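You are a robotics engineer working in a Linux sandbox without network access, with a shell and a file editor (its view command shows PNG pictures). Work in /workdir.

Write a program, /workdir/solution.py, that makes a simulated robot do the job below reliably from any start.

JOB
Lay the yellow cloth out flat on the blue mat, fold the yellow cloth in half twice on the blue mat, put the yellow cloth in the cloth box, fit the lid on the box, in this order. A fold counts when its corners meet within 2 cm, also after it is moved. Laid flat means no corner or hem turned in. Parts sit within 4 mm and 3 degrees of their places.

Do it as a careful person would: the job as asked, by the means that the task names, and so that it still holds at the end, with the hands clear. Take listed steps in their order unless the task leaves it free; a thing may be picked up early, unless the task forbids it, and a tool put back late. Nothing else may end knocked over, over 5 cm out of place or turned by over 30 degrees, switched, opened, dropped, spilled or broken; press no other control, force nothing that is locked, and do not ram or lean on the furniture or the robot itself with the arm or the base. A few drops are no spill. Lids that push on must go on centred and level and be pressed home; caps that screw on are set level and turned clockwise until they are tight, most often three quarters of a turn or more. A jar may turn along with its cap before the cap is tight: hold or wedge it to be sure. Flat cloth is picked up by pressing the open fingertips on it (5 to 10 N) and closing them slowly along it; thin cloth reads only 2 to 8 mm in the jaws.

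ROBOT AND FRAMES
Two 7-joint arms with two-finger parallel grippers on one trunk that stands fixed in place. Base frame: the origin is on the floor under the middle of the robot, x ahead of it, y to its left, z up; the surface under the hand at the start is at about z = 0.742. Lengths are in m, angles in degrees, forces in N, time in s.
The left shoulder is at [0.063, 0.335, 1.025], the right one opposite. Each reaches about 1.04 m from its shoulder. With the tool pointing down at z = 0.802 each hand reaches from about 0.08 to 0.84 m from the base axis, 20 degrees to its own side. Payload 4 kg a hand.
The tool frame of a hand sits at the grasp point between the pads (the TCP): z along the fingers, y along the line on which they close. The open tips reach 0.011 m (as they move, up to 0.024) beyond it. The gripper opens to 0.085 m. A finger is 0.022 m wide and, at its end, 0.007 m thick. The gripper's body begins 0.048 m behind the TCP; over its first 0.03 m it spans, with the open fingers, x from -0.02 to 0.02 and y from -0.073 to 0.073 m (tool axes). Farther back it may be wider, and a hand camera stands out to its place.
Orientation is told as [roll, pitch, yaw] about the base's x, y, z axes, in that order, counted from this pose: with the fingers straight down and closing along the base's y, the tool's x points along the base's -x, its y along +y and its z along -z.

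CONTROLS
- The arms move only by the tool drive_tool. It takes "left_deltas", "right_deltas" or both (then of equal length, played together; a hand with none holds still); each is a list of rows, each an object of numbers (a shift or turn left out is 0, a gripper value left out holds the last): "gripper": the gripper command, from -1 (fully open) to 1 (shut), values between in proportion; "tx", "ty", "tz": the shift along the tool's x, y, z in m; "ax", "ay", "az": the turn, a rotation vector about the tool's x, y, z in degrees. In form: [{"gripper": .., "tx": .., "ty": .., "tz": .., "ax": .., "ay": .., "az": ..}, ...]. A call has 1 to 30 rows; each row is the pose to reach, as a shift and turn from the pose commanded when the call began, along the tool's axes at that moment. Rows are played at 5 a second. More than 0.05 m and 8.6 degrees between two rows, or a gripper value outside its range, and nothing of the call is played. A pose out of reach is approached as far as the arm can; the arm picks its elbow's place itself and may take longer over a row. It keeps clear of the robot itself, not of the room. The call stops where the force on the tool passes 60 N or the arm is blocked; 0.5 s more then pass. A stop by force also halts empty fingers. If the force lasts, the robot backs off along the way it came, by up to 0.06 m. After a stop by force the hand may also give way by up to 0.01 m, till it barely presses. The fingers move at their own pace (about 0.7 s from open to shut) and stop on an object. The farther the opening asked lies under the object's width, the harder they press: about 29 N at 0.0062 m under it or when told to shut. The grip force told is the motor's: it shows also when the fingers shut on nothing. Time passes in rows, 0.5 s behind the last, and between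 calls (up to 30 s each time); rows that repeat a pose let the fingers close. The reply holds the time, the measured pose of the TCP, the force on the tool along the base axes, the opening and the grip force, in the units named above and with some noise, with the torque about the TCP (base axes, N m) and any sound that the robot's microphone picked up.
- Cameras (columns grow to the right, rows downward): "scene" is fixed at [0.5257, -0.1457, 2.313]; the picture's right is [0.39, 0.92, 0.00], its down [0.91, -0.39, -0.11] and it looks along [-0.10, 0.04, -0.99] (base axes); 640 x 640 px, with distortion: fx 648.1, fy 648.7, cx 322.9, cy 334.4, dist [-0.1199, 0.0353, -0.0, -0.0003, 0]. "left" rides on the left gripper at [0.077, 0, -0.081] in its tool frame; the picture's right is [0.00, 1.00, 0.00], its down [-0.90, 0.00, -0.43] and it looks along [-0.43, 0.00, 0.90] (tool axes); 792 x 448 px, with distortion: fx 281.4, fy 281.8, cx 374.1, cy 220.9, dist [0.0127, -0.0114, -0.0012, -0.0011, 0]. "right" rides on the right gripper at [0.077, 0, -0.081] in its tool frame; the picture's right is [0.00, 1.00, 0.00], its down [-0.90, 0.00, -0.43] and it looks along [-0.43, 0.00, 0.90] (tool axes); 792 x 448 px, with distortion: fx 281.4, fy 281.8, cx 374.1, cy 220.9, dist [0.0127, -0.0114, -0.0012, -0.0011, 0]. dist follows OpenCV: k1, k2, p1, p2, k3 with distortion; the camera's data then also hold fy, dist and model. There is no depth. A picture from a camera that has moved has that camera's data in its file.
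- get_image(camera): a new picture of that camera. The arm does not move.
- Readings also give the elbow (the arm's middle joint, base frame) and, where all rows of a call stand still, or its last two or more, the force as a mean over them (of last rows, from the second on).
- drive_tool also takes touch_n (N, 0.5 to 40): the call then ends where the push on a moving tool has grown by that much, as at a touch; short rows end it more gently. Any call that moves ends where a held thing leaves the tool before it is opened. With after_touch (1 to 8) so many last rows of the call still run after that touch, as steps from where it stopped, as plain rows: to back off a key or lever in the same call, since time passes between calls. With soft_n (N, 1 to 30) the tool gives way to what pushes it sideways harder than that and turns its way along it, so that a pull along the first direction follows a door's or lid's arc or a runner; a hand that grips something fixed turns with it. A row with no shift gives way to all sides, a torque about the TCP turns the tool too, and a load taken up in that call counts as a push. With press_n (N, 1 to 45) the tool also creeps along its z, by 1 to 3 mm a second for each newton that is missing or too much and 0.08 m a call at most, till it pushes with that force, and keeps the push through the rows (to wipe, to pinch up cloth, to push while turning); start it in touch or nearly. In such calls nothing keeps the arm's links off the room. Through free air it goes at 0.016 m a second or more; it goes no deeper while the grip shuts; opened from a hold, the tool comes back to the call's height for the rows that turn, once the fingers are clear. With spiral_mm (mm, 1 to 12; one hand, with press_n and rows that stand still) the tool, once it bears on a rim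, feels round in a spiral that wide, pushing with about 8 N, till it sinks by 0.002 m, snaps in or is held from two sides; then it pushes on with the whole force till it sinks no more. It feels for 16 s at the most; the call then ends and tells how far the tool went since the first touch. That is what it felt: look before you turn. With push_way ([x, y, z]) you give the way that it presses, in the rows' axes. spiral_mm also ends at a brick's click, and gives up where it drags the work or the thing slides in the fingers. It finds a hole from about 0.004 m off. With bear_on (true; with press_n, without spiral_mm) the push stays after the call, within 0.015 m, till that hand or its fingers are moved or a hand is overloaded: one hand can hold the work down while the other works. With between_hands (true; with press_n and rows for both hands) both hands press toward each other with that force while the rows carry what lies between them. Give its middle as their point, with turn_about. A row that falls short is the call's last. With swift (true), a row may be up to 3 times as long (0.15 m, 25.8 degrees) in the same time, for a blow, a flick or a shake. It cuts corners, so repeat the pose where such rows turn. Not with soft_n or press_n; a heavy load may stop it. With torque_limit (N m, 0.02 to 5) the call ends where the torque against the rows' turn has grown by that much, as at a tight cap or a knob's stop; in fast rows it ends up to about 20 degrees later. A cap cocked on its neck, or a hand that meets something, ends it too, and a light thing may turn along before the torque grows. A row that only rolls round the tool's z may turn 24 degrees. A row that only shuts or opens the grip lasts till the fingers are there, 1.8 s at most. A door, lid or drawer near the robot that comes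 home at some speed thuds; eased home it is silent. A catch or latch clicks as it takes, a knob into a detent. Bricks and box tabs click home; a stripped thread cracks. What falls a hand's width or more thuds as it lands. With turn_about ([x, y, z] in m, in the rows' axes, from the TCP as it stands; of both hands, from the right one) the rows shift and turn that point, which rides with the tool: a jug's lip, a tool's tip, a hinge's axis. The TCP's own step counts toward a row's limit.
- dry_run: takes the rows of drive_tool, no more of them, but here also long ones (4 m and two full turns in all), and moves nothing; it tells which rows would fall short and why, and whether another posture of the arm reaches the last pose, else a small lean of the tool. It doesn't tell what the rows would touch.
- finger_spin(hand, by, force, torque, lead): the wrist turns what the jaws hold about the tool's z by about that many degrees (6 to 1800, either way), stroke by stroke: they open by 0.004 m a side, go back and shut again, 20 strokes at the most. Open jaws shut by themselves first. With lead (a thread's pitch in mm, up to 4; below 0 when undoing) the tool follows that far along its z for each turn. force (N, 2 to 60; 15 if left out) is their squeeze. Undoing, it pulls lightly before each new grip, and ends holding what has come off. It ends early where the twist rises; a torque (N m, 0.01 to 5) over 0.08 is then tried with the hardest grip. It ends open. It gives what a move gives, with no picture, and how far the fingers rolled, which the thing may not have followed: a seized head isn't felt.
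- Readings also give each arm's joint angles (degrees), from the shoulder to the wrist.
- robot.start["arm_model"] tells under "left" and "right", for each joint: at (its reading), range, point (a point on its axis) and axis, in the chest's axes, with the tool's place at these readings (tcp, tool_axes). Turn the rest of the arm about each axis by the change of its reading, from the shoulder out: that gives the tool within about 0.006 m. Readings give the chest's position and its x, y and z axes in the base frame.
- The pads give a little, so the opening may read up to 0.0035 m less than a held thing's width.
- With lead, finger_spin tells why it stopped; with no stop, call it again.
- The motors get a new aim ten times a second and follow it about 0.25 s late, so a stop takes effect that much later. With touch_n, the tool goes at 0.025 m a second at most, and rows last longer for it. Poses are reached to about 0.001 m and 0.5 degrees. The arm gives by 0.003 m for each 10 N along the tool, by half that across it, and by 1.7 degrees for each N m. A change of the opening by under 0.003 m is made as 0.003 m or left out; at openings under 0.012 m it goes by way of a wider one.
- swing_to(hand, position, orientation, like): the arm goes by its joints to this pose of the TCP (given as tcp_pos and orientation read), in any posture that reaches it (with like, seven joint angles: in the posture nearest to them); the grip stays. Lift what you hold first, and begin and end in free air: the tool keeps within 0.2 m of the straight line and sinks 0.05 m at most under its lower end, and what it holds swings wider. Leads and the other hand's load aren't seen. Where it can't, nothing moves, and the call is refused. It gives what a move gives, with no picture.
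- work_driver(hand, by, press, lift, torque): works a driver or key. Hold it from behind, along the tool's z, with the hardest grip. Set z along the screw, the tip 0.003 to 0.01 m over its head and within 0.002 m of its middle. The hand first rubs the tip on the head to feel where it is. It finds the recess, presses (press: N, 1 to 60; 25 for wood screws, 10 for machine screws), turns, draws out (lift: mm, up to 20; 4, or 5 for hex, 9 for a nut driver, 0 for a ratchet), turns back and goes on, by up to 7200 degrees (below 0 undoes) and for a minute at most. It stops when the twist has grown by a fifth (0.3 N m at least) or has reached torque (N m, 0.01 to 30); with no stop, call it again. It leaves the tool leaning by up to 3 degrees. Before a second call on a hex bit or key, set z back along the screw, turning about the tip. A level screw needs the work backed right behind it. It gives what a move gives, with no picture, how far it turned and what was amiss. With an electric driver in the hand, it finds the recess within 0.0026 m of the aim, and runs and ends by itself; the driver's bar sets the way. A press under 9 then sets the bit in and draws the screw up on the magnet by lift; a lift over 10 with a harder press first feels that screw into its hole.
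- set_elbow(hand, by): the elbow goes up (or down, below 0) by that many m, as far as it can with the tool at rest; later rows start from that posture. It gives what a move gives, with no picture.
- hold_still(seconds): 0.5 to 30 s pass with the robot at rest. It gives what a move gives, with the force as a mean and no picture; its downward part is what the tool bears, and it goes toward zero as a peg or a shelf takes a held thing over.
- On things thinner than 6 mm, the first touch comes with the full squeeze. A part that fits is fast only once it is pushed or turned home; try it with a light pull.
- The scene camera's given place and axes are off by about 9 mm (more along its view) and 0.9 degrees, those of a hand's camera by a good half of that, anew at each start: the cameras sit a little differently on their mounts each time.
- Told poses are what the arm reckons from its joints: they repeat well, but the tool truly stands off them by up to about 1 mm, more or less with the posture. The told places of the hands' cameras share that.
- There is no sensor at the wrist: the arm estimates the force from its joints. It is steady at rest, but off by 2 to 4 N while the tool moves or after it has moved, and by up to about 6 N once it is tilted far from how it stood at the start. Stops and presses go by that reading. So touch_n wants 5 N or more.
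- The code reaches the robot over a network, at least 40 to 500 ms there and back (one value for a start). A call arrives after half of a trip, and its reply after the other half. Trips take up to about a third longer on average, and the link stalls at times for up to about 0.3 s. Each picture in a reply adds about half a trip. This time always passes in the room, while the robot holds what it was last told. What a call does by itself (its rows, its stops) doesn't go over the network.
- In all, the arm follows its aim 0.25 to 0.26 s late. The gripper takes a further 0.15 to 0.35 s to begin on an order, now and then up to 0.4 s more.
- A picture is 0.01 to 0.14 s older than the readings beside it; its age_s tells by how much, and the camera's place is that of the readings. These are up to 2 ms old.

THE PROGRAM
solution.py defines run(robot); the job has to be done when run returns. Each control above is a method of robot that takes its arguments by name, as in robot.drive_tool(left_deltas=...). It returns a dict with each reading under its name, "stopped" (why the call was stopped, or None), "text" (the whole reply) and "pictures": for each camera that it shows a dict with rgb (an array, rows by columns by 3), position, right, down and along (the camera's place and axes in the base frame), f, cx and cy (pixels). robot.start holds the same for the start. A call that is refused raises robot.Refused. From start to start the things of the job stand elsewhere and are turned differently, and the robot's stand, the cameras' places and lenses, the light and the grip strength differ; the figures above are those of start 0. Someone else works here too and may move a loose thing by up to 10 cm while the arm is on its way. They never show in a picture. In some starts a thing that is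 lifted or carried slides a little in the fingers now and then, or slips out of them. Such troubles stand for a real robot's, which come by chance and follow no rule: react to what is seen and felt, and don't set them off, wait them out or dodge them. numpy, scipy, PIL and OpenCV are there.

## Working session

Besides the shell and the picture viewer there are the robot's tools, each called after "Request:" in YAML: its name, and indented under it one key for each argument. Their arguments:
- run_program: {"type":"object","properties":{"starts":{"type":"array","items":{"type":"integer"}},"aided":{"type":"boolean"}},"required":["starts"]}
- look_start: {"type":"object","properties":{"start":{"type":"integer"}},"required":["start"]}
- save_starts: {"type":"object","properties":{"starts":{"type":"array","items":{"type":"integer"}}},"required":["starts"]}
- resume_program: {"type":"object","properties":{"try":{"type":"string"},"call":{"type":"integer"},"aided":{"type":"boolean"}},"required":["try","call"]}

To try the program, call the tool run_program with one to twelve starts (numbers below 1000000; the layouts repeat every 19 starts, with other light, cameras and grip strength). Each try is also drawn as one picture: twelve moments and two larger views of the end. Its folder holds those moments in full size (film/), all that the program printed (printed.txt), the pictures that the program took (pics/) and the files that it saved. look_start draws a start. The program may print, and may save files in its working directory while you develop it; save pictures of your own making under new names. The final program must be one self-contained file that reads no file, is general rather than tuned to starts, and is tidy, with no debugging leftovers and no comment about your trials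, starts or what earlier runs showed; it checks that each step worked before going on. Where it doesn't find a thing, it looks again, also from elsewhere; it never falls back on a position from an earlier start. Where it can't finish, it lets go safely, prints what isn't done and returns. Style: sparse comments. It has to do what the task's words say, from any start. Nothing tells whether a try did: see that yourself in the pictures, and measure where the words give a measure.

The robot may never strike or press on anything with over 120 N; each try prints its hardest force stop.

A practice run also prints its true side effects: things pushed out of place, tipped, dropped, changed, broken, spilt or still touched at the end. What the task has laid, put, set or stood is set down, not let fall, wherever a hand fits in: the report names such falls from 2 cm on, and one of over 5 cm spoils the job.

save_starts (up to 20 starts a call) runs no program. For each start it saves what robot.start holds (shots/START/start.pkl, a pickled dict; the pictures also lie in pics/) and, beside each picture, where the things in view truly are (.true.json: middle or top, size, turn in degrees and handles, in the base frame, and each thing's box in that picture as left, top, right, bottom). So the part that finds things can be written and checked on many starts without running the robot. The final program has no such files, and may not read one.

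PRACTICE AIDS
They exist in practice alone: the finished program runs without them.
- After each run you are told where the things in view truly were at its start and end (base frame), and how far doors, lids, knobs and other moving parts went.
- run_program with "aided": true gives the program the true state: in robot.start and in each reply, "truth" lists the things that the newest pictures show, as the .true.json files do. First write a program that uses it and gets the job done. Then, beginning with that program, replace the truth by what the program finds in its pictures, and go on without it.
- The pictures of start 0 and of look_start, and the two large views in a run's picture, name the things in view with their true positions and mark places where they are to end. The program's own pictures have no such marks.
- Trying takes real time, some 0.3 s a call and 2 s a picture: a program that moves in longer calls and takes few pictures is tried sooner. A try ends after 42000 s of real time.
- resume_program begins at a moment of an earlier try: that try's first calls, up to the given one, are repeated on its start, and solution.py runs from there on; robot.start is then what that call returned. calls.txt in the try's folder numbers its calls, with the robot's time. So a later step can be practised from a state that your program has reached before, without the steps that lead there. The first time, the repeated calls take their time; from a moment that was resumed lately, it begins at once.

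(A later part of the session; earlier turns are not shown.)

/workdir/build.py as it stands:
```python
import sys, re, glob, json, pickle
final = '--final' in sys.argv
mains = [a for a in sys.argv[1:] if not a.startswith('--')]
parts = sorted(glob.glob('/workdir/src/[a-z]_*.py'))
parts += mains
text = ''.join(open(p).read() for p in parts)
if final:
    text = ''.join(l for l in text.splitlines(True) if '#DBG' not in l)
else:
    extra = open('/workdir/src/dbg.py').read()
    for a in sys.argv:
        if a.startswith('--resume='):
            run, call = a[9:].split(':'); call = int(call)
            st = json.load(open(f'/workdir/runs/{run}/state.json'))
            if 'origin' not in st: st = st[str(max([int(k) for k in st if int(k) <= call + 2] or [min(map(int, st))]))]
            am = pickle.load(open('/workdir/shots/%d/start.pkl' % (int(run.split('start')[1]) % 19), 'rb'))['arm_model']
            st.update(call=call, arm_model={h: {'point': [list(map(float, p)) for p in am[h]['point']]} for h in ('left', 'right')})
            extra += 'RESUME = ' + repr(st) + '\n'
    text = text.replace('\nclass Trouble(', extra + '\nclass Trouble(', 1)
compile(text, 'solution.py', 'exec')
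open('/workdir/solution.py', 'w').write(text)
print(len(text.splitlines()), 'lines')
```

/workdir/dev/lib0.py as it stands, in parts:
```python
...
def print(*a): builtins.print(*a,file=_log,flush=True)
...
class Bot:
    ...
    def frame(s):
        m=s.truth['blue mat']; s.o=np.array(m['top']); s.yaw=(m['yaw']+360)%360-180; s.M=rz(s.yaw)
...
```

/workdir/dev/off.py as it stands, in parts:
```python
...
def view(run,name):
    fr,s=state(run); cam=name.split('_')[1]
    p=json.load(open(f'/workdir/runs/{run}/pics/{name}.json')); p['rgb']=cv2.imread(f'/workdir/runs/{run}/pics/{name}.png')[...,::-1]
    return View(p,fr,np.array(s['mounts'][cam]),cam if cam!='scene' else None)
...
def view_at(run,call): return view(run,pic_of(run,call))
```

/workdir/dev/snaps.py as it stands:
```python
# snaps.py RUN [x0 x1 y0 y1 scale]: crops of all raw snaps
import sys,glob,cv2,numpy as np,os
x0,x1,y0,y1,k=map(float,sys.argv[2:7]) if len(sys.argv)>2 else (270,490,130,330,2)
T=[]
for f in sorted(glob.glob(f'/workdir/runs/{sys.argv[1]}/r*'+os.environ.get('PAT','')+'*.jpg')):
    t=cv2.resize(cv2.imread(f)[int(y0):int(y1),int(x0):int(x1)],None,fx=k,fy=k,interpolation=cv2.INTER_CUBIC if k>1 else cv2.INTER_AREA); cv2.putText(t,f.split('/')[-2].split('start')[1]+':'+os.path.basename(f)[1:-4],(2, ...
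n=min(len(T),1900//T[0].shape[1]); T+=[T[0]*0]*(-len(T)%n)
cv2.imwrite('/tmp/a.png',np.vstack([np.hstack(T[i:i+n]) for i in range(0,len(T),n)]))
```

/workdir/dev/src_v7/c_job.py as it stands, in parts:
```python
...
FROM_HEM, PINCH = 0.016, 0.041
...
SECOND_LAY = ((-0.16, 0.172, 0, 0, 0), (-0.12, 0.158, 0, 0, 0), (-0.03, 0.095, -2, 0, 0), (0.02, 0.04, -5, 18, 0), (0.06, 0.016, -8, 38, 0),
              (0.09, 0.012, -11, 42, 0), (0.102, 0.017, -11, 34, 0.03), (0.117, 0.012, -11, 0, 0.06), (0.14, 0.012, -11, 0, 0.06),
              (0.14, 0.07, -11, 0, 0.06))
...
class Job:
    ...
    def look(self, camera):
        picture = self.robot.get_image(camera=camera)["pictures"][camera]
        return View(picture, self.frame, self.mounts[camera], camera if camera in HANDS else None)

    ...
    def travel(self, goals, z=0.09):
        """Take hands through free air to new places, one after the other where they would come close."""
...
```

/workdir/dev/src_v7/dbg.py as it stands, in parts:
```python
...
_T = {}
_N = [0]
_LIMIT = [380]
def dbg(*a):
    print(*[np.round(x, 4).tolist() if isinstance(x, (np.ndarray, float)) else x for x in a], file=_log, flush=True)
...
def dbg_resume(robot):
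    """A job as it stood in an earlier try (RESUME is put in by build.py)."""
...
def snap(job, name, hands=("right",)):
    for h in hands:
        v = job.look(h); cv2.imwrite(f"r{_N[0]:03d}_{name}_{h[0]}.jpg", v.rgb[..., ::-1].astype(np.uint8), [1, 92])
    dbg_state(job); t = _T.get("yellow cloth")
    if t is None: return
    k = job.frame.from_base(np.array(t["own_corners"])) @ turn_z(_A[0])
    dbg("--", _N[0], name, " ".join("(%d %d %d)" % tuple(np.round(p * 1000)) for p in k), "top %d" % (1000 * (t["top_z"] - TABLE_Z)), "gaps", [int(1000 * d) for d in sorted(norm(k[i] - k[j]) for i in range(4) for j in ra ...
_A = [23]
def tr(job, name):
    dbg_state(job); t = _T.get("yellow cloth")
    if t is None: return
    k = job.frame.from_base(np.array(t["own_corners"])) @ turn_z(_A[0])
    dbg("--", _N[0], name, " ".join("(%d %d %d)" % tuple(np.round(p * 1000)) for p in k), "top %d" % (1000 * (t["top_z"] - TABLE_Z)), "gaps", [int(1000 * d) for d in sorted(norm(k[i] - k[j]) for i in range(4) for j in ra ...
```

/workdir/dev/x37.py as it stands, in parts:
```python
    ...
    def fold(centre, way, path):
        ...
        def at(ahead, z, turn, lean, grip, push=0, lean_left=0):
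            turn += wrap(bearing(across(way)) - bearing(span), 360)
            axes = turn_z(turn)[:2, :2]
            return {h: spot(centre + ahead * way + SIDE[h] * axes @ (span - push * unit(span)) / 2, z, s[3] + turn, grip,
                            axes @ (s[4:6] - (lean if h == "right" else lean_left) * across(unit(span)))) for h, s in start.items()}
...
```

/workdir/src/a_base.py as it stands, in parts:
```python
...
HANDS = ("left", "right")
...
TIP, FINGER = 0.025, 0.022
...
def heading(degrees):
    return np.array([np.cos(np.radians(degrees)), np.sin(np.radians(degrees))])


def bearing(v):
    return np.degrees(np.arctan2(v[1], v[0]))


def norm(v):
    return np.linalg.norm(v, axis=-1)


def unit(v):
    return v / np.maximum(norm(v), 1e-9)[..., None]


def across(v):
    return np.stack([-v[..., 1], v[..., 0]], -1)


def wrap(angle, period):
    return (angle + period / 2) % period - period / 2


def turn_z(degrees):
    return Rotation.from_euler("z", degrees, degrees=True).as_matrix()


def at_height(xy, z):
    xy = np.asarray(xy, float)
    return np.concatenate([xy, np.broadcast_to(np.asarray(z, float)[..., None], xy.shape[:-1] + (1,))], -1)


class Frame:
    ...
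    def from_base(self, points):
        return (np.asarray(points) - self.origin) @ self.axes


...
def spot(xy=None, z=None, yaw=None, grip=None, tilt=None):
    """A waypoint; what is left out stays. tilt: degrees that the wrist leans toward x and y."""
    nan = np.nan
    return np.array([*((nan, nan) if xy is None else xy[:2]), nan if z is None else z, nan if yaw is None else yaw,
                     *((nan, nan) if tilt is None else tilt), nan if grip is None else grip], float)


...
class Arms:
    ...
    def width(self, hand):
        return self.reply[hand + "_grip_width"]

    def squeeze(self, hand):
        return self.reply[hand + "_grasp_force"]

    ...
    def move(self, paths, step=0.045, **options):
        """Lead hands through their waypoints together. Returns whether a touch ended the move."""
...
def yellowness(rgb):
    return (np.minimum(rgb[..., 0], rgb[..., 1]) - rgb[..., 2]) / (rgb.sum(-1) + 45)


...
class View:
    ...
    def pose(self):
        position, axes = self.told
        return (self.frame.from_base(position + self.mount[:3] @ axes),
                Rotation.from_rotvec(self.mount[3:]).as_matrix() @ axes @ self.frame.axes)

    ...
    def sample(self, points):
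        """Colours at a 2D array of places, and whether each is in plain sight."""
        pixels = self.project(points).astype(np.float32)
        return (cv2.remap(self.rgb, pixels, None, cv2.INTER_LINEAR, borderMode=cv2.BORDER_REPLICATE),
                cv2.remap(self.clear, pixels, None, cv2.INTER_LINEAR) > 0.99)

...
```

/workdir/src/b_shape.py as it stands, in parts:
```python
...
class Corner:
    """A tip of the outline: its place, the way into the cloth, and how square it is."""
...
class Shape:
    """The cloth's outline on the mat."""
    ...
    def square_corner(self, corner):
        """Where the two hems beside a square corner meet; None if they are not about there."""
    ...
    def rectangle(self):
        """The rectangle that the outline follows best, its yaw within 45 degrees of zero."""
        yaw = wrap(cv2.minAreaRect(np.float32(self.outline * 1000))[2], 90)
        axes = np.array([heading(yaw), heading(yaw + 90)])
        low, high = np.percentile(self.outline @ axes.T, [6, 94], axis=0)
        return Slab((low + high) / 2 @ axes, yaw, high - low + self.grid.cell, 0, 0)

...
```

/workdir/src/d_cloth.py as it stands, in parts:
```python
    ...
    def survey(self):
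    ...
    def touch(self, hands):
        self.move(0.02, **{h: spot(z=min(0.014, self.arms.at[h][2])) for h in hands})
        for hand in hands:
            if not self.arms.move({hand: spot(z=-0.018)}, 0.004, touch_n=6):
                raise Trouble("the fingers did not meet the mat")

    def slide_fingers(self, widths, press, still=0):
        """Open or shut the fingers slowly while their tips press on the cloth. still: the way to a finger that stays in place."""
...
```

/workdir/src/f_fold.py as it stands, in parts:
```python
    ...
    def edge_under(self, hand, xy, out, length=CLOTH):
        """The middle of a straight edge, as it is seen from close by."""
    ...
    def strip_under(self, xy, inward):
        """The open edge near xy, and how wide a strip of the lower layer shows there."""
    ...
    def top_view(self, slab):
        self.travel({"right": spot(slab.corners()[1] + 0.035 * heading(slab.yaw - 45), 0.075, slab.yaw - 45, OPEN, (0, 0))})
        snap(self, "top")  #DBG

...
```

```bash
cd /workdir; grep -v "^    #\|^LEAN" runs/076_start10/log.txt | cut -c1-160 | tail -n +3
```

```text
STRIP [3, 3, 3] [] 0
-- 128 drag (-103 234 1) (-107 -124 1) (-110 -122 3) (-107 234 2) top 15 gaps [3, 4]
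STRIP [16, 17, 17] [] 1
-- 135 drag (-92 233 1) (-94 -124 1) (-93 -121 4) (-90 233 3) top 15 gaps [2, 4]
STRIP [16, 16, 16] [] 1
-- 142 drag (-74 233 1) (-76 -124 1) (-76 -121 4) (-73 233 3) top 15 gaps [2, 4]
STRIP [14, 16, 17] [2, 2] 1
-- 149 drag (-57 233 1) (-62 -124 1) (-58 -121 4) (-55 232 3) top 16 gaps [2, 5]
STRIP [7, 9, 13] [10, 10, 9, 9, 8, 8, 7, 7, 6, 5, 5, 5] 21
-- 156 drag (-40 234 1) (-58 -120 1) (-44 -121 3) (-36 234 2) top 20 gaps [4, 14]
STRIP [-3, 0, 4] [12, 12, 12, 12, 11, 10, 9, 8, 7, 7, 7, 6] 15
-- 162 drag (-40 234 1) (-58 -120 1) (-44 -121 3) (-38 232 3) top 19 gaps [2, 14]
edge right [0.0003, 0.1753, -0.1808]
edge left [-0.0113, 0.1798, -0.1772]
GRIP 0 l:1.6/37 r:1.6/36
-- 172 pinch (-46 219 1) (-63 -103 1) (-48 -105 3) (-42 216 3) top 34 gaps [4, 15]
ST 175 hang Ua La Ub (4 -14 4) (-13 7 1) (2 24 4) Lb [-39.0, 200.0, 27.0] G38 0.0016
ST 177 push4 Ua La Ub (3 -13 3) (-11 5 1) (3 23 4) Lb [-42.0, 200.0, 27.0] G36 0.0016
ST 179 push8 Ua La Ub (2 -15 3) (-9 3 0) (3 25 3) Lb [-44.0, 199.0, 28.0] G40 0.0016
ST 181 push4 Ua La Ub (4 -16 3) (-8 3 0) (4 23 3) Lb [-46.0, 199.0, 28.0] G38 0.0016
-- 182 pushed (-46 199 28) (-55 202 28) (-41 183 31) (-43 223 31) top 207 gaps [9, 16, 23, 24, 24, 39]
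ST 184 (-0.16, 0.172, 0, 0, 0) Ua La Ub (4 -16 3) (-8 3 0) (4 23 3) Lb [-45.0, 199.0, 10.0] G38 0.0016
ST 186 (-0.12, 0.158, 0, 0, 0) Ua La Ub (9 -29 -1) (-6 0 0) (6 8 -1) Lb [-47.0, 184.0, 2.0] G37 0.0016
ST 188 (-0.03, 0.095, -2, 0, 0) Ua La Ub (8 -33 -2) (-4 -5 -1) (7 6 2) Lb [-48.0, 186.0, 2.0] G38 0.0016
ST 190 (0.02, 0.04, -5, 18, 0) Ua La Ub (4 -27 -1) (-3 -5 0) (7 4 2) Lb [-41.0, 180.0, 2.0] G31 0.0016
ST 192 (0.06, 0.016, -8, 38, 0) Ua La Ub (0 -18 -2) (-7 -2 0) (7 2 2) Lb [-25.0, 155.0, 3.0] G22 0.0016
ST 194 (0.09, 0.012, -11, 42, 0) Ua La Ub (-1 -15 -2) (-6 0 0) (7 1 2) Lb [-17.0, 128.0, 3.0] G18 0.0016
ST 196 hang Ua La Ub (5 -8 2) (-9 2 1) (3 16 4) Lb [-44.0, 206.0, 27.0] G24 0.0016
ST 198 both lean Ua La Ub (13 -1 -3) (-4 1 0) (3 0 1) Lb [-46.0, 117.0, 4.0] G17 0.0016
ST 200 hang Ua La Ub (9 -12 1) (-6 1 1) (6 18 3) Lb [-47.0, 204.0, 28.0] G30 0.0016
ST 202 early lean Ua La Ub (17 -1 -2) (1 1 -1) (4 1 1) Lb [-48.0, 116.0, 3.0] G17 0.0016
ST 204 hang Ua La Ub (9 -16 2) (-3 1 2) (6 12 5) Lb [-49.0, 207.0, 26.0] G27 0.0016
ST 206 fast Ua La Ub (20 -2 -2) (4 -1 -1) (6 -1 1) Lb [-50.0, 97.0, 3.0] G20 0.0016
```

```bash
cd /workdir && grep -l "turn" dev/x2[3-8].py; sed -n 1,30p dev/x26.py | cut -c1-250; for r in 060 061 062; do echo == $r; grep -v "^    #\|^LEAN\|^  TRUE" runs/${r}_*/log.txt | cut -c1-150 | tail -22; done
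```

```text
dev/x24.py
dev/x25.py
dev/x26.py
dev/x27.py

def run(robot):
    job = self = dbg_resume(robot); arms = job.arms; _LIMIT[0] = _N[0] + 90
    try:
        arms.at["right"][3] = wrap(arms.at["right"][3], 360)
        S = {h: a.copy() for h, a in arms.at.items()}
        out = unit(S["left"][:2] - S["right"][:2]); _A[0] = bearing(out); way = -across(out)
        def T(n):
            k = (job.frame.from_base(np.array(_T["yellow cloth"]["own_corners"] + [_T["yellow cloth"]["centre"]])) - at_height(arms.tip("right")[:2], 0)) @ turn_z(_A[0])
            dbg("--", _N[0], n, " ".join("(%d %d %d)" % tuple(np.round(p * 1000)) for p in k), "w %.1f" % (1000 * arms.width("right")), "G%d" % (1000 * norm(k[:4, None] - k[:4]).max())); dbg_state(job)
        def at(ahead, z, side=0, apart=0.0, dz=0, lean=0, pitch=0, grip=None):
            return {h: spot(S[h][:2] + ahead * way + (SIDE[h] * apart + side) * out, z + (h == "left") * dz, None, grip, S[h][4:6] + (h == "right") * (lean * way + pitch * out)) for h in HANDS}
        self.move_pair([at(0, z) for z in (0.14, 0.15, 0.16, 0.17, 0.185, 0.185, 0.185)], 0.015); T("up")
        P = ((-0.16, 0.17), (-0.12, 0.148), (-0.03, 0.08), (0.02, 0.035), (0.065, 0.012))
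        Q = ((-0.16, 0.175), (-0.12, 0.162), (-0.07, 0.14), (0.0, 0.075), (0.065, 0.012))
        for name, path in (("plain", [at(*p) for p in P]),
                           ("flatstart", [at(*p) for p in Q]),
                           ("side", [at(*p, s) for p, s in zip(P, (-0.04, -0.02, 0.01, 0.02, 0.03))]),
                           ("lateside", [at(*p, s) for p, s in zip(P, (-0.02, -0.02, -0.02, 0.005, 0.03))]),
                           ("sideneg", [at(*p, s) for p, s in zip(P, (0.02, 0.0, -0.03, -0.03, -0.03))]),
                           ("leanback", [at(*p, lean=-15) for p in P]),
                           ("latelean", [at(*p, lean=s) for p, s in zip(P, (0, 0, 0, 15, 35))])):
            self.move_pair([{h: np.where(np.arange(7) == 2, 0.19, path[0][h]) for h in HANDS}] * 6, 0.02); T(name + " hang")
            self.move_pair(path[:3], 0.015); T(" half")
            self.move_pair(path[3:], 0.015); T(" down")
    except Exception:
        dbg(_tb.format_exc()); print(_tb.format_exc()[-60:])
== 060
-- 139 up (23 -13 26) (14 -8 21) (11 5 24) (21 1 26) (96 -2 110) w 1.6
-- 140 wait (23 -8 26) (14 -5 21) (11 8 24) (21 2 26) (95 -1 110) w 1.6
-- 142 a (-71 60 26) (-79 63 21) (-83 76 24) (-73 70 26) top 201 gaps [10, 10, 10, 11, 13, 20]
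-- 143 high (23 -9 71) (14 -4 66) (11 7 69) (20 3 71) (95 -1 155) w 1.6
-- 144 carried (21 -14 73) (14 -7 67) (10 3 70) (19 -2 73) (95 -3 157) w 1.6
-- 146 b (-72 220 73) (-80 227 67) (-84 236 70) (-75 232 73) top 248 gaps [9, 10, 10, 11, 12, 20]
-- 147 wait (23 -8 73) (14 -1 67) (9 8 70) (18 4 73) (95 -2 156) w 1.6
-- 148 back (21 -4 71) (13 2 65) (8 10 69) (19 6 71) (95 1 154) w 1.6
-- 149 slow (23 -9 73) (15 -5 67) (11 4 70) (20 0 73) (95 -2 157) w 1.6
-- 150 lay (22 -8 12) (14 -6 7) (10 7 10) (19 3 12) (95 0 96) w 1.6
-- 151 lay (25 5 1) (21 33 1) (12 36 1) (23 40 0) (97 2 76) w 1.6
-- 152 lay (22 88 1) (22 119 0) (12 124 3) (22 126 2) (97 41 29) w 1.6
-- 153 lay (20 131 1) (21 148 1) (9 153 3) (20 155 2) (97 63 10) w 1.6
-- 154 lay (20 149 1) (18 161 1) (6 161 4) (17 163 3) (96 74 4) w 1.6
-- 155 end (18 198 1) (14 205 1) (2 204 4) (13 207 3) (94 120 4) w 60.4
-- 157 c (-76 151 1) (-80 159 1) (-92 158 4) (-81 160 3) top 23 gaps [2, 8, 10, 10, 12, 17]
== 061
-- 139 up (24 -12 26) (15 -8 21) (11 7 23) (21 1 26) (95 -2 110) w 1.6 G23
-- 140 plain hang (21 -16 32) (13 -14 27) (10 -1 30) (20 -6 33) (95 -4 116) w 1.6 G19
-- 141  half (20 86 1) (19 120 0) (8 123 3) (18 127 2) (96 42 29) w 1.6 G41
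-- 142  down (20 150 1) (18 161 1) (6 160 4) (18 162 3) (97 73 4) w 1.6 G17
-- 143 flatstart hang (24 -3 31) (16 4 27) (10 12 30) (18 9 32) (96 0 116) w 1.6 G20
-- 144  half (29 37 1) (20 47 0) (8 51 2) (17 54 1) (97 9 69) w 1.6 G25
-- 145  down (26 154 1) (20 160 1) (7 159 2) (15 162 3) (97 73 4) w 1.6 G19
-- 146 side hang (24 -2 29) (17 -1 27) (11 7 30) (18 5 32) (96 -1 116) w 1.6 G16
-- 147  half (8 85 1) (3 96 1) (-8 94 3) (0 102 2) (90 37 29) w 1.6 G19
-- 148  down (11 149 1) (13 159 1) (7 159 3) (18 163 2) (94 74 4) w 1.6 G15
-- 149 lateside hang (23 -3 29) (16 0 26) (11 8 30) (18 5 32) (97 -1 116) w 1.6 G16
-- 150  half (27 104 1) (22 114 1) (11 121 1) (18 124 1) (96 40 29) w 1.6 G23
-- 151  down (7 144 1) (5 153 1) (4 157 2) (12 159 2) (92 71 4) w 1.6 G15
-- 152 sideneg hang (21 2 31) (15 7 27) (11 15 31) (16 13 33) (95 1 117) w 1.6 G16
-- 153  half (55 113 1) (45 126 1) (26 129 1) (32 132 1) (102 38 29) w 1.6 G33
-- 154  down (30 158 1) (21 161 1) (4 158 1) (11 159 2) (97 73 4) w 1.6 G25
-- 155 leanback hang (18 -6 34) (10 -2 33) (10 8 32) (15 6 34) (93 -2 118) w 1.6 G16
-- 156  half (18 87 1) (12 95 1) (7 117 1) (14 121 1) (94 35 29) w 1.6 G34
-- 157  down (12 140 1) (6 141 2) (5 158 2) (13 159 2) (93 69 4) w 1.6 G19
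-- 158 latelean hang (23 -2 31) (15 2 29) (11 10 29) (16 8 32) (95 -1 116) w 1.6 G16
-- 159  half (23 98 1) (17 106 1) (8 120 1) (15 123 1) (95 38 29) w 1.6 G26
-- 160  down (19 152 1) (13 154 2) (6 159 3) (13 159 3) (96 72 4) w 1.6 G14
== 062
-- 148 lean hang (25 -5 31) (18 2 27) (11 11 30) (19 7 32) (97 -1 116) w 1.6 G21 clear -0.002
-- 149  half (28 130 0) (24 147 1) (7 149 2) (15 152 2) (97 60 12) w 1.6 G28 clear 0.035
-- 150  down (23 154 1) (20 163 1) (5 158 3) (14 160 3) (97 73 4) w 1.6 G18 clear 0.049
-- 152 turn15lean hang (25 -6 31) (18 5 27) (10 13 30) (17 10 32) (97 -2 116) w 1.6 G23 clear -0.002
-- 153  half (12 123 1) (12 139 1) (-1 141 2) (7 143 2) (93 59 12) w 1.6 G22 clear 0.035
-- 154  down (10 147 1) (12 163 1) (5 159 3) (14 159 3) (94 73 4) w 1.6 G15 clear 0.049
-- 155 end (7 159 1) (8 171 1) (0 168 3) (9 169 4) (90 84 4) w 29.6 G12 clear 0.044
-- 156 end (4 173 1) (5 186 1) (-3 182 3) (6 183 4) (87 98 3) w 60.0 G12 clear 0.018
-- 157 end (-3 195 1) (-2 208 1) (-10 204 3) (-1 205 4) (81 120 4) w 60.0 G12 clear 0.021
-- 158 end (-2 196 1) (-1 208 1) (-9 205 3) (0 206 4) (81 121 4) w 60.0 G12 clear 0.021
[161] survey cover 0.257 rect 0.184x0.180 yaw 17 misfit 0.008 corners [([-0.109, 0.098], -28, 0.84), ([0.056, 0.15], -113, 0.76), ([-0.062, -0.066], 6
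measure box [-0.046, -0.3453] 0.0819 [0.2503, 0.2503]
GRIP 0 r:9.6/28
-- 172 gather (-74 115 1) (-74 126 2) (-81 120 3) (-72 121 4) top 33 gaps [5, 7, 8, 9, 9, 11]
-- 173 drawn (-95 30 1) (-89 41 2) (-98 38 3) (-95 25 4) top 51 gaps [13, 17]
-- 174 drawn (-186 -208 5) (-183 -198 6) (-189 -201 8) (-190 -218 7) top 36 gaps [17, 21]
measure box [-0.0461, -0.345] 0.0527 [0.2502, 0.2502]
[182] boxed cover 0.272 rect 0.183x0.196 yaw -5 misfit 0.023 corners [([0.05, -0.262], -140, 0.93), ([-0.124, -0.244], -53, 0.86), ([-0.132, -0.44], 5
-- 183 boxed (-123 -252 5) (-123 -242 6) (-126 -247 8) (-129 -280 8) top 34 gaps [5, 6, 10, 29, 33, 39]
False
-- 186 top (-123 -252 5) (-123 -242 6) (-126 -247 8) (-129 -280 8) top 34 gaps [5, 6, 10, 29, 33, 39]
-- 188 top (-123 -252 5) (-123 -242 6) (-126 -247 8) (-129 -280 8) top 34 gaps [5, 6, 10, 29, 33, 39]
```

```bash
cd /workdir && cat > dev/x38.py <<'EOF'

def run(robot):
    job = self = dbg_resume(robot); arms = job.arms; _LIMIT[0] = _N[0] + 90
    def st(name):
        self.look("right"); k = job.frame.from_base(np.array(_T["yellow cloth"]["own_corners"])) @ turn_z(_A[0]) * 1000
        dbg("ST", _N[0], name, "Ua La Ub", *["(%d %d %d)" % tuple(np.round(k[i] - k[0])) for i in (2, 1, 3)], "Lb", np.round(k[0]), "G%d" % max(norm(a - b) for a in k for b in k), arms.width("right"))
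    def nip(h):
        self.touch([h]); self.held[h] = 0
        self.slide_fingers({h: 0.015}, 0.0022)
        if h == "right": snap(self, "w15")
        with suppress(Slipped):
            self.move(0.01, **{h: [spot(z=arms.at[h][2] + 0.0045), spot(), spot(grip=0), spot(), spot(z=0.012), spot()]})
        dbg("GRIP", arms.width(h), arms.squeeze(h))
    try:
        for h in HANDS: arms.at[h][3] = wrap(arms.at[h][3], 360)
        slab = self.survey().rectangle(); _A[0] = slab.yaw
        out = heading(slab.yaw); hem, crease = (slab.centre + s * out * slab.size[0] / 2 for s in (-1, 1))
        self.travel({"right": spot(hem + 0.02 * out, 0.05, slab.yaw, PINCH, -14 * out), "left": spot(crease - FROM_HEM * out, 0.08, slab.yaw + 180, PINCH, 4 * out)}, 0.05)
        hem, crease = self.edge_under("right", hem, -out), self.edge_under("left", crease, out)
        P = crease - 0.032 * out
        self.move(0.025, left=spot(P, 0.025))
        nip("left")
        pull = 0.012
        for _ in range(4):
            self.move(0.006, left=spot(P + pull * out, 0.02))
            hem, strip = self.strip_under(hem, out); tr(self, "pull%d" % (pull * 1000))
            if strip > 0.0085: break
            pull += 0.011 - strip
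        hem = self.edge_under("right", hem, -out)
        depth = np.clip(strip - 0.0035, 0.004, 0.007)
        self.move(0.025, right=spot(hem + (depth - FINGER / 2) * out, 0.016, tilt=2 * out)); dbg("hem", turn_z(-slab.yaw)[:2, :2] @ hem)
        nip("right"); snap(self, "q")
        self.move(0.01, left=spot(P + (pull - strip + depth - 0.002) * out, 0.08), right=spot(z=0.08))
        self.fold((P + hem) / 2 - 0.01 * across(out), -across(out), SECOND_LAY)
        self.top_view(self.survey().rectangle())
    except Exception:
        dbg(_tb.format_exc()); print(_tb.format_exc()[-60:])
EOF
python3 build.py dev/x38.py --resume=064_start10:123
```

```text
1605 lines
```

Request:
resume_program:
  try: "064_start10"
  call: 123
  aided: true

```text
start 10: the program ran to its end; ended at 277 s after 38 calls; force stops 0; side effects: none; picture: runs/077_start10/film.png
truly, at the start (base frame, m): yellow cloth middle [0.454, 0.008, 0.759], its own corners [[0.424, 0.048, 0.742], [0.358, -0.033, 0.751], [0.498, -0.059, 0.747], [0.517, 0.138, 0.746]], 31% lying open; blue mat top [0.461, -0.048, 0.742], turned -176.0 degrees; cloth box top [0.436, -0.394, 0.746], turned -86.0 degrees; box lid middle [0.404, 0.31, 0.761], turned -125.0 degrees; cloth box middle [0.436, -0.394, 0.764], turned -86.0 degrees
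truly, at the end (base frame, m): yellow cloth middle [0.455, -0.031, 0.745], its own corners [[0.361, 0.053, 0.745], [0.366, 0.056, 0.744], [0.357, 0.025, 0.743], [0.357, 0.035, 0.745]], 27% lying open; blue mat top [0.461, -0.048, 0.742], turned -176.0 degrees; cloth box top [0.436, -0.394, 0.746], turned -86.0 degrees; box lid middle [0.354, 0.377, 0.761], turned -86.0 degrees; cloth box middle [0.436, -0.394, 0.764], turned -86.0 degrees
```

```bash
cd /workdir; grep -v "^    #\|^LEAN" runs/077_start10/log.txt | cut -c1-160 | tail -n +3; python3 dev/snaps.py 077_start10 250 500 150 350 2
```

```text
edge right [-0.0025, 0.1768, -0.1841]
edge left [-0.0097, 0.1787, -0.1773]
GRIP 0.0016 36.5
STRIP [11, 12, 13] [6, 5, 5, 18, 3, 3, 3] 4
-- 136 pull12 (-93 229 1) (-95 -119 1) (-91 -109 3) (-92 220 2) top 35 gaps [9, 10]
STRIP [2, 6, 4] [6, 6, 6, 5, 3, 3, 3] 5
-- 138 pull17 (-91 227 1) (-93 -116 1) (-89 -106 3) (-90 217 2) top 34 gaps [9, 10]
STRIP [3, 29, 6] [6, 6, 6, 6, 5, 3, 3, 3] 8
-- 140 pull23 (-89 222 1) (-90 -112 1) (-86 -102 3) (-88 214 2) top 34 gaps [8, 10]
STRIP [2, 26, 4] [6, 6, 6, 6, 5, 3, 3, 3] 9
-- 142 pull29 (-87 220 1) (-87 -109 1) (-83 -100 3) (-86 211 2) top 37 gaps [8, 10]
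edge right [-0.0005, 0.1647, -0.1606]
hem [-0.0831, 0.0553]
-- 148 w15 (-91 212 1) (-91 -102 1) (-92 -85 3) (-93 197 2) top 35 gaps [15, 16]
GRIP 0.0016 37.0
-- 150 q (-97 206 1) (-91 -102 1) (-92 -87 3) (-100 189 2) top 44 gaps [14, 17]
-- 152 up (-86 61 26) (-82 61 23) (-88 47 40) (-91 70 46) top 215 gaps [24, 26]
-- 153 hang (-100 205 32) (-97 206 28) (-102 195 45) (-106 215 52) top 220 gaps [23, 27]
-- 154 down (-94 110 3) (-88 113 2) (-100 80 2) (-97 93 3) top 36 gaps [30, 34]
[159] survey cover 0.266 rect 0.183x0.191 yaw 5 misfit 0.015 corners [([-0.09, 0.106], -48, 0.75), ([-0.077, -0.086], 55, 0.7), ([0.091, -0.066], 139, 0.67), ([
  TRUE cloth [[-0.093, 0.106, 0.003], [-0.088, 0.109, 0.002], [-0.098, 0.078, 0.001], [-0.098, 0.088, 0.003]] open 0.27 top 0.028 gaps [5, 10, 18, 22, 28, 32]
-- 161 top (-94 105 3) (-89 108 2) (-99 77 1) (-99 87 3) top 28 gaps [5, 10, 18, 22, 28, 32]
```

View /tmp/a.png

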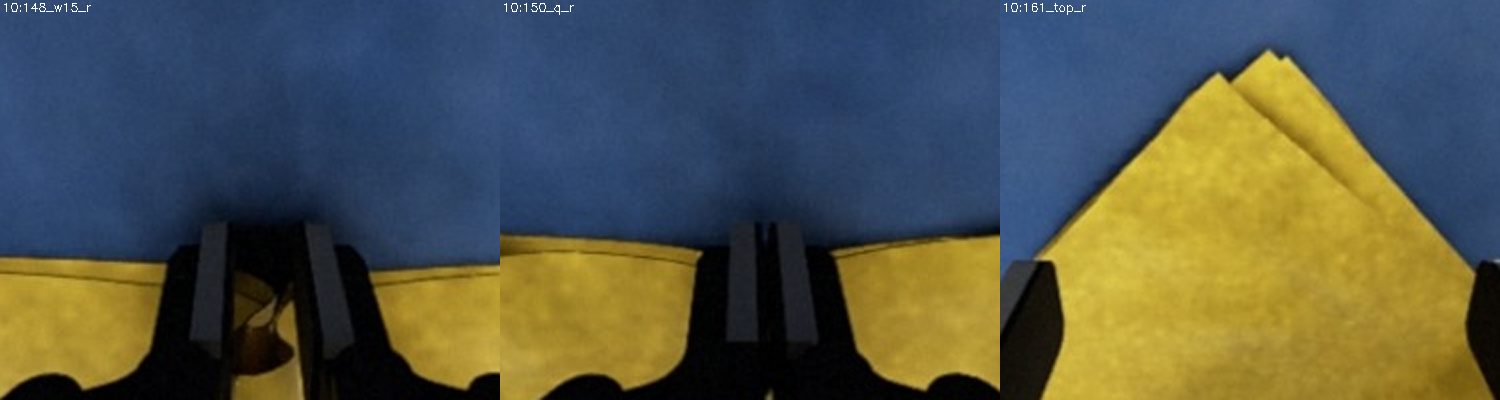

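```bash
cd /workdir && cat dev/hems.py dev/off.py | cut -c1-220; ls runs/064_start10/pics | head -5; grep -n "get_image" runs/064_start10/calls.txt | head -3
```

```text
# hems.py RUN starts: offline choice of hem_to_lift on each recorded survey
import sys,time; sys.path.insert(0,'/workdir/dev')
from mock import *
T=[]
for s in sys.argv[2:]:
    run=f'{sys.argv[1]}_start{s}'; r,j=job(int(s)%19,run)
    for f in sorted(glob.glob(f'/workdir/runs/{run}/m*_survey.jpg')):
        n=int(os.path.basename(f)[1:4]); sh=Shape([view_at(run,n-1),view_at(run,n)])
        if sh.cover<0.33 or any(sh.folded(k) for k in range(3)) or j.far_corners(sh): continue
        t=time.time(); hem=j.hem_to_lift(sh); t=time.time()-t
        im=cv2.imread(f)[:,:660].copy(); px=lambda p:tuple(int(x) for x in ((p-[-0.3,-0.3])*1000)[::-1])
        for c in sh.corners():
            if c.score>SQUARE:
                for e in sh.hem_ends(c): cv2.line(im,px(c.xy),px(e.xy),(255,255,255),2)
        if hem:
            for h in HANDS:
                c,o=hem[0][h],hem[1][h]; p=c.xy+o.inset; d=heading(o.yaw+90)*0.02
                cv2.line(im,px(p-d),px(p+d),(0,0,255) if h=='right' else (0,160,0),8); cv2.line(im,px(p),px(p-0.06*heading(o.yaw)),(0,0,0),2)
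        im=cv2.resize(im[30:500,100:600],(235,220),interpolation=cv2.INTER_AREA)
        cv2.putText(im,f'{s}:{n} {t:.1f}s '+(' '.join('%d'%o.carry for o in hem[1].values()) if hem else ''),(2,215),0,0.4,(255,255,255),1); T.append(im)
while len(T)%8: T.append(T[0]*0)
cv2.imwrite('/tmp/a.png',np.vstack([np.hstack(T[i:i+8]) for i in range(0,len(T),8)]))
# offline helpers: load the sources, a run's state and its pictures
import glob,json,re,sys,types,os
src=''.join(open(f).read() for f in sorted(glob.glob('/workdir/src/[a-z]_*.py')))
src='\n'.join(l for l in src.split('\n') if '#DBG' not in l)
exec(compile(src,'src','exec'))
def state(run,call=10**9):
    S=json.load(open(f'/workdir/runs/{run}/state.json')); k=max([int(c) for c in S if int(c)<=call] or [min(map(int,S))]); s=S[str(k)]
    fr=Frame(); fr.origin,fr.axes=np.array(s['origin']),np.array(s['axes']); return fr,s
def view(run,name):
    fr,s=state(run); cam=name.split('_')[1]
    p=json.load(open(f'/workdir/runs/{run}/pics/{name}.json')); p['rgb']=cv2.imread(f'/workdir/runs/{run}/pics/{name}.png')[...,::-1]
    return View(p,fr,np.array(s['mounts'][cam]),cam if cam!='scene' else None)
def pic_of(run,call):
    calls=[x.split() for x in open(f'/workdir/runs/{run}/calls.txt') if x[0].isdigit()]
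    pics=sorted((p for p in glob.glob(f'/workdir/runs/{run}/pics/*.png') if '/000_' not in p),key=lambda p:int(os.path.basename(p).split('_')[0]))
    ks=[int(x[0]) for x in calls if x[3].startswith('get_image')][-len(pics):]
    return os.path.basename(pics[max(i for i,k in enumerate(ks) if k<=call)])[:-4]
def view_at(run,call): return view(run,pic_of(run,call))
000_left.json
000_left.png
000_right.json
000_right.png
000_scene.json
4:4 7.2 s get_image
5:5 7.3 s get_image
7:7 8.8 s get_image
```

```bash
cd /workdir && cat > dev/strips.py <<'EOF'
import sys; sys.path.insert(0,'/workdir/dev')
from off import *
P=lambda l:np.array([[int(x) for x in m.split()] for m in re.findall(r'\((-?\d+ -?\d+ -?\d+)\)',l)])
T=[]
for d in sorted(glob.glob(f'/workdir/runs/{sys.argv[1]}_*')):
    run=os.path.basename(d); log=open(d+'/log.txt').read()
    for m in re.finditer(r'^-- (\d+) drag (.*)',log,re.M):
        n=int(m[1]); k=P(m[2]); v=view_at(run,n); sh=Shape([v]); eye,ax=v.pose()
        out=-across(unit(ax[0,:2]))
        p=(sh.outline-eye[:2])@np.array([out,across(out)]).T; xy=eye[:2]+out*p[abs(p[:,1])<0.02,0].min()
        o=np.argsort(k[:,1]); tr=[]
        for pair in (o[:2],o[2:]):
            L,U=sorted(pair,key=lambda i:k[i,2]); tr.append(int(k[U,0]-k[L,0]))
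        offsets=np.arange(-0.02,0.045,0.0005)
        places=xy+np.linspace(-0.15,0.15,300)[:,None,None]*across(out)+offsets[:,None]*out
        rgb=v.sample(at_height(places,0.001))[0]
        red=rgb[...,0].reshape(30,10,-1).mean(1); red/=np.percentile(red,85,axis=1,keepdims=True)+1
        edges=offsets[np.argmax(red>0.7,1)]
        shadow=cv2.morphologyEx(red,cv2.MORPH_BLACKHAT,np.ones((1,9)))*(abs(offsets-edges[:,None]-0.012)<0.0105)
        strips=(offsets[shadow.argmax(1)]-edges)*(shadow.max(1)>0.04)
        print(run[9:],n,tr,np.round(np.median(strips.reshape(3,-1),1)*1000,1),''.join('%x'%min(15,round(s*1000)) if s else '.' for s in strips))
        T.append(cv2.resize(rgb[:,20:90].transpose(1,0,2)[...,::-1].astype(np.uint8),(450,60)))
while len(T)%4: T.append(T[0]*0)
cv2.imwrite('/tmp/a.png',np.vstack([np.hstack(T[i:i+4]) for i in range(0,len(T),4)]))
EOF
python3 dev/strips.py 064
```

```text
10 125 [-3, -4] [0. 0. 0.] ..............................
10 132 [3, 3] [2. 0. 0.] 44.22222222.2................2
10 139 [15, 4] [12.5  8.   3.5] fffdddccbaa999987765554443..34
11 251 [6, -3] [0. 0. 0.] ..............................
11 258 [6, -12] [ 2.3  6.8 11.5] ...23323333556689aa9aaabbcefed
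11 264 [6, -11] [ 3.5  7.5 11.5] 4..4444444676678aaaa9abbbcefdd
11 415 [-7, -3] [0. 0. 0.] ..............................
12 151 [-5, 6] [0. 0. 0.] ..............................
12 159 [0, 12] [ 1.   5.8 12.5] .....234555566..899aaacdddddee
12 165 [-1, 11] [ 2.3  9.5 13.5] ..222345666679aaaabbccdeedeeef
15 131 [-4, -3] [0. 0. 0.] ..............................
15 138 [10, 12] [13.  12.3 13. ] ddeddddcdeedcccccddddddedeeedc
15 287 [-9, -8] [0. 0. 0.] ..............................
15 294 [0, 3] [4.5 3.3 3. ] 68555543444344.443.33443334433
15 301 [7, 12] [11.  10.5 10. ] dedcbbbbabbbbbbbbaa9aaaa99abab
16 152 [-5, -8] [0. 0. 0.] ..............................
16 160 [2, 2] [0. 0. 2.] ....................222..23.33
16 167 [2, 19] [ 5.   9.8 16. ] 5545555667889aaabbcddeefffffff
16 308 [10, 8] [0. 0. 0.] ..............................
16 316 [-2, 3] [1.3 5.  7.3] 33.....8897556655..6657ba89a76
16 323 [-7, 13] [ 9.8 12.  16. ] 77999bcdeeccccccccccddefffffff
17 243 [-5, 6] [0. 0. 0.] ..............................
17 250 [11, 1] [8.8 6.  0. ] bdb999a888777776544433.2......
17 256 [11, 1] [9.8 9.3 5. ] ccbaaaaa9a99abaa9a977775557...
17 363 [-10, 5] [0. 0. 0.] ..............................
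17 370 [0, 2] [0. 0. 3.] ..................2.2223433598
17 377 [-15, 4] [13.  10.   7.3] ffeedddddccbbaaba998887787779a
3 161 [-8, 6] [0. 0. 0.] ..............................
3 168 [2, 3] [0.8 0.  1.5] 2..22...22............222..544
3 175 [14, 19] [12.5 14.  15.8] bcc.dddeefffeddffeddf..fffffff
3 314 [-8, 10] [0. 0. 6.] ..................344455677789
3 321 [9, 24] [13.  14.3 20. ] ccdedddeffeeeeefffffffffffffff
4 129 [-1, -9] [0. 0. 0.] ..............................
4 136 [12, 2] [13.8  8.5  5.5] fffefeedddcaa99878777777754433
5 125 [-1, -3] [0. 0. 0.] ..............................
5 132 [-6, 7] [1.8 2.5 1.8] 4....22333444..333.......68844
5 139 [-19, 8] [11.5  8.3  5. ] feccccc.aaaaa9988765.555668743
6 109 [-5, 1] [0. 0. 0.] ..............................
6 117 [5, 16] [ 4.8  7.5 12.3] 8b7445556.667888999aababceddde
6 245 [-6, -8] [0. 0. 0.] ..............................
6 253 [-1, 0] [0. 0. 0.] ...........................553
6 260 [-8, 2] [7.  5.5 4.8] 877887787777656655665555445885
6 267 [-15, 10] [14.  13.  13.5] edefedeffefeeddcdddeeeedddeffd
6 408 [-4, -1] [0. 0. 0.] ..............................
6 416 [4, 0] [0. 0. 0.] 32............................
7 124 [-12, -5] [0. 0. 0.] ..............................
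7 131 [2, 1] [0. 0. 0.] .........................3....
7 138 [-1, 6] [0.  2.3 5.8] ..............2345555555766778
7 145 [0, 14] [ 3.8  6.8 12.3] 4.34454.455677779999bbbbcdeeff
7 151 [0, 13] [ 4.5  9.8 13.8] 5445667...89aaaabdcccdddeeefff
7 303 [-4, -4] [0. 0. 0.] ..............................
7 310 [1, 12] [2.3 3.5 7.5] 3..23332.33.3.455.566777799989
7 317 [4, 19] [ 6.8 10.  13.3] 8766..7778999abaabbbcdccdefeff
```

```bash
cd /workdir && cat > dev/tops.py <<'EOF'
import sys; sys.path.insert(0,'/workdir/dev')
from off import *
P=lambda l:np.array([[int(x) for x in m.split()] for m in re.findall(r'\((-?\d+ -?\d+ -?\d+)\)',l)])
def hems(view, start, end, inward):
    offsets = np.arange(-0.02, 0.05, 0.0005)
    count = round(norm(end - start) / 0.01)
    places = np.linspace(start, end, 10 * count)[:, None] + offsets[:, None] * inward
    rgb = view.sample(at_height(places, 0.003))[0]
    m = rgb.reshape(count, 10, -1, 3).mean(1)
    edges = offsets[np.argmax(yellowness(m) > 0.7*np.percentile(yellowness(m),70,axis=1,keepdims=True), 1)]
    red = m[..., 0] / (np.median(m[:, 60:, 0], axis=1, keepdims=True) + 1)
    shadow = cv2.morphologyEx(red, cv2.MORPH_BLACKHAT, np.ones((1, 9))) * (abs(offsets - edges[:, None] - 0.02) < 0.0185)
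    return edges, (offsets[shadow.argmax(1)] - edges) * (shadow.max(1) > 0.035), shadow, rgb
T=[]
for d in sorted(glob.glob(f'/workdir/runs/{sys.argv[1]}_*')):
    run=os.path.basename(d); log=open(d+'/log.txt').read()
    for m in re.finditer(r'^-- (\d+) top (.*)',log,re.M):
        n=int(m[1]); k=P(m[2]); v=view_at(run,n); sh=Shape([v],0.004); eye,ax=v.pose()
        inw=-across(unit(ax[0,:2]))
        c=Corner(sh.outline[np.argmin(sh.outline@inw)],inw,1); c=sh.square_corner(c) or c
        G=max(norm(a-b) for a in k for b in k); txt=[]; ims=[]
        for s in (-1,1):
            along,inn=heading(bearing(inw)+45*s),heading(bearing(inw)-45*s)
            e,st,sha,rgb=hems(v,c.xy+0.01*along,c.xy+0.11*along,inn)
            txt.append(' '.join('%2d'%round(x*1000) if x else ' .' for x in st)+' s%2d'%(100*np.median(sha.max(1))))
            ims.append(np.hstack([cv2.resize(rgb[:,30:120].transpose(1,0,2)[...,::-1].astype(np.uint8),(130,90)),cv2.cvtColor(cv2.resize(np.clip(sha[:,30:120].T*2500,0,255).astype(np.uint8),(130,90),interpolation=0),cv2.COLOR_GRAY2BGR)]))
        print('%2s %3d G%2d'%(run[9:],n,G),' | '.join(txt)); im=np.vstack(ims); cv2.putText(im,'%s:%d G%d'%(run[9:],n,G),(2,85),0,0.4,(0,0,0),1); T.append(im)
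while len(T)%7: T.append(T[0]*0)
cv2.imwrite('/tmp/a.png',np.vstack([np.hstack(T[i:i+7]) for i in range(0,len(T),7)]))
EOF
python3 dev/tops.py 064
```

```text
10 161 G15  .  .  .  .  .  .  4  .  2  4 s 2 |  .  .  .  .  .  .  .  .  .  . s 1
10 183 G 9  .  .  .  .  .  2  .  2  2  2 s 2 |  .  .  .  .  .  .  .  .  .  . s 1
11 285 G17  .  8  8  8  8  7  6  6  5  6 s 8 |  .  .  .  .  .  .  .  .  .  . s 1
11 308 G10  .  .  .  6  6  6  5  5  5  4 s 6 |  .  .  .  .  .  .  .  .  .  . s 1
12 185 G12  7  8  8  8  8  8  7  7  6  7 s 7 |  .  .  .  .  .  .  .  .  .  . s 1
12 207 G 7  .  .  .  .  .  .  .  .  .  3 s 1 |  .  .  .  .  .  2  2  2  2  2 s 4
15 159 G13  9  9  .  9  9  9  8  8  .  . s 4 |  .  .  .  .  .  .  .  .  .  . s 1
15 183 G18  .  .  .  .  .  5  5  5  6  6 s 3 | 15 14 13 13 13 11 11 12 12 10 s12
15 321 G18  .  .  .  .  .  .  .  .  .  3 s 1 |  .  .  .  .  .  .  .  .  .  . s 2
15 344 G49  .  .  .  .  .  .  .  .  .  . s 1 |  . 34 34 32 30 28 26  . 20 19 s 6
16 187 G18 18  .  . 17  .  . 15 14 14 13 s 5 |  .  .  .  .  .  .  .  .  .  . s 1
16 209 G16 10 10  . 10 10  .  .  9 10 10 s 8 |  8  7  6  5  4  5  6  8  7  7 s12
16 343 G25  .  6 19 18 17  4  3 14 13 11 s13 |  .  .  .  4  4  3  3  3  3  3 s 6
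16 365 G26  .  5 11  . 20 19 18  4 15 15 s12 |  . 16 17 18 19 19 19 19 19 19 s13
 3 195 G19 16 16 16 15 15 14 13  .  .  . s 7 |  .  .  .  .  .  .  .  .  .  . s 1
 3 217 G33 33  . 30 28 28 29 26 23 21 20 s 7 |  .  .  .  7  7  8  9 10 10 12 s 7
 4 156 G24 22 21  5  4  5  5  4 17 17  4 s12 |  .  .  .  .  .  .  .  .  .  . s 1
 4 178 G38  2  .  .  .  .  .  .  .  2  3 s 1 |  . 27 27 26 23 22 20 17 15 14 s 7
 5 159 G25  9  9  9  9  9 10  9  8  8  . s 7 | 11 10 10  9  .  .  .  .  .  . s 1
 5 181 G27  3  6  6  .  .  5  6  5  5  5 s 5 | 18 18 18 13  6  4  4  .  .  . s 9
 6 137 G30  5  8  7 18 17 16 15 15  .  . s 7 |  .  .  .  .  .  .  .  .  .  . s 2
 6 159 G26  .  5 17 16  4  . 11 11 10  9 s 4 | 19 21 22 23 22 21 21 22 23 22 s14
 6 287 G17 11 11 11 12 11  8  8  8  8  8 s10 |  .  .  . 11  .  .  .  .  .  . s 2
 6 309 G 9  7  .  7  8  7  7  6  7  5  5 s 6 |  .  2  . 13  .  .  .  .  .  . s 2
 7 172 G23  .  .  .  5  .  .  5  .  .  . s 1 |  5  5  4  4  .  .  .  .  .  . s 2
 7 194 G17  .  .  .  .  .  .  .  .  .  . s 1 | 16 15 13 12 12 12 11 11 11  9 s11
 7 338 G22  .  .  .  .  5  5  4  .  .  . s 2 |  .  .  .  .  .  .  .  .  .  . s 1
 7 361 G 7  .  .  .  .  .  .  .  .  .  . s 1 |  .  .  .  .  .  .  .  .  .  . s 1
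```

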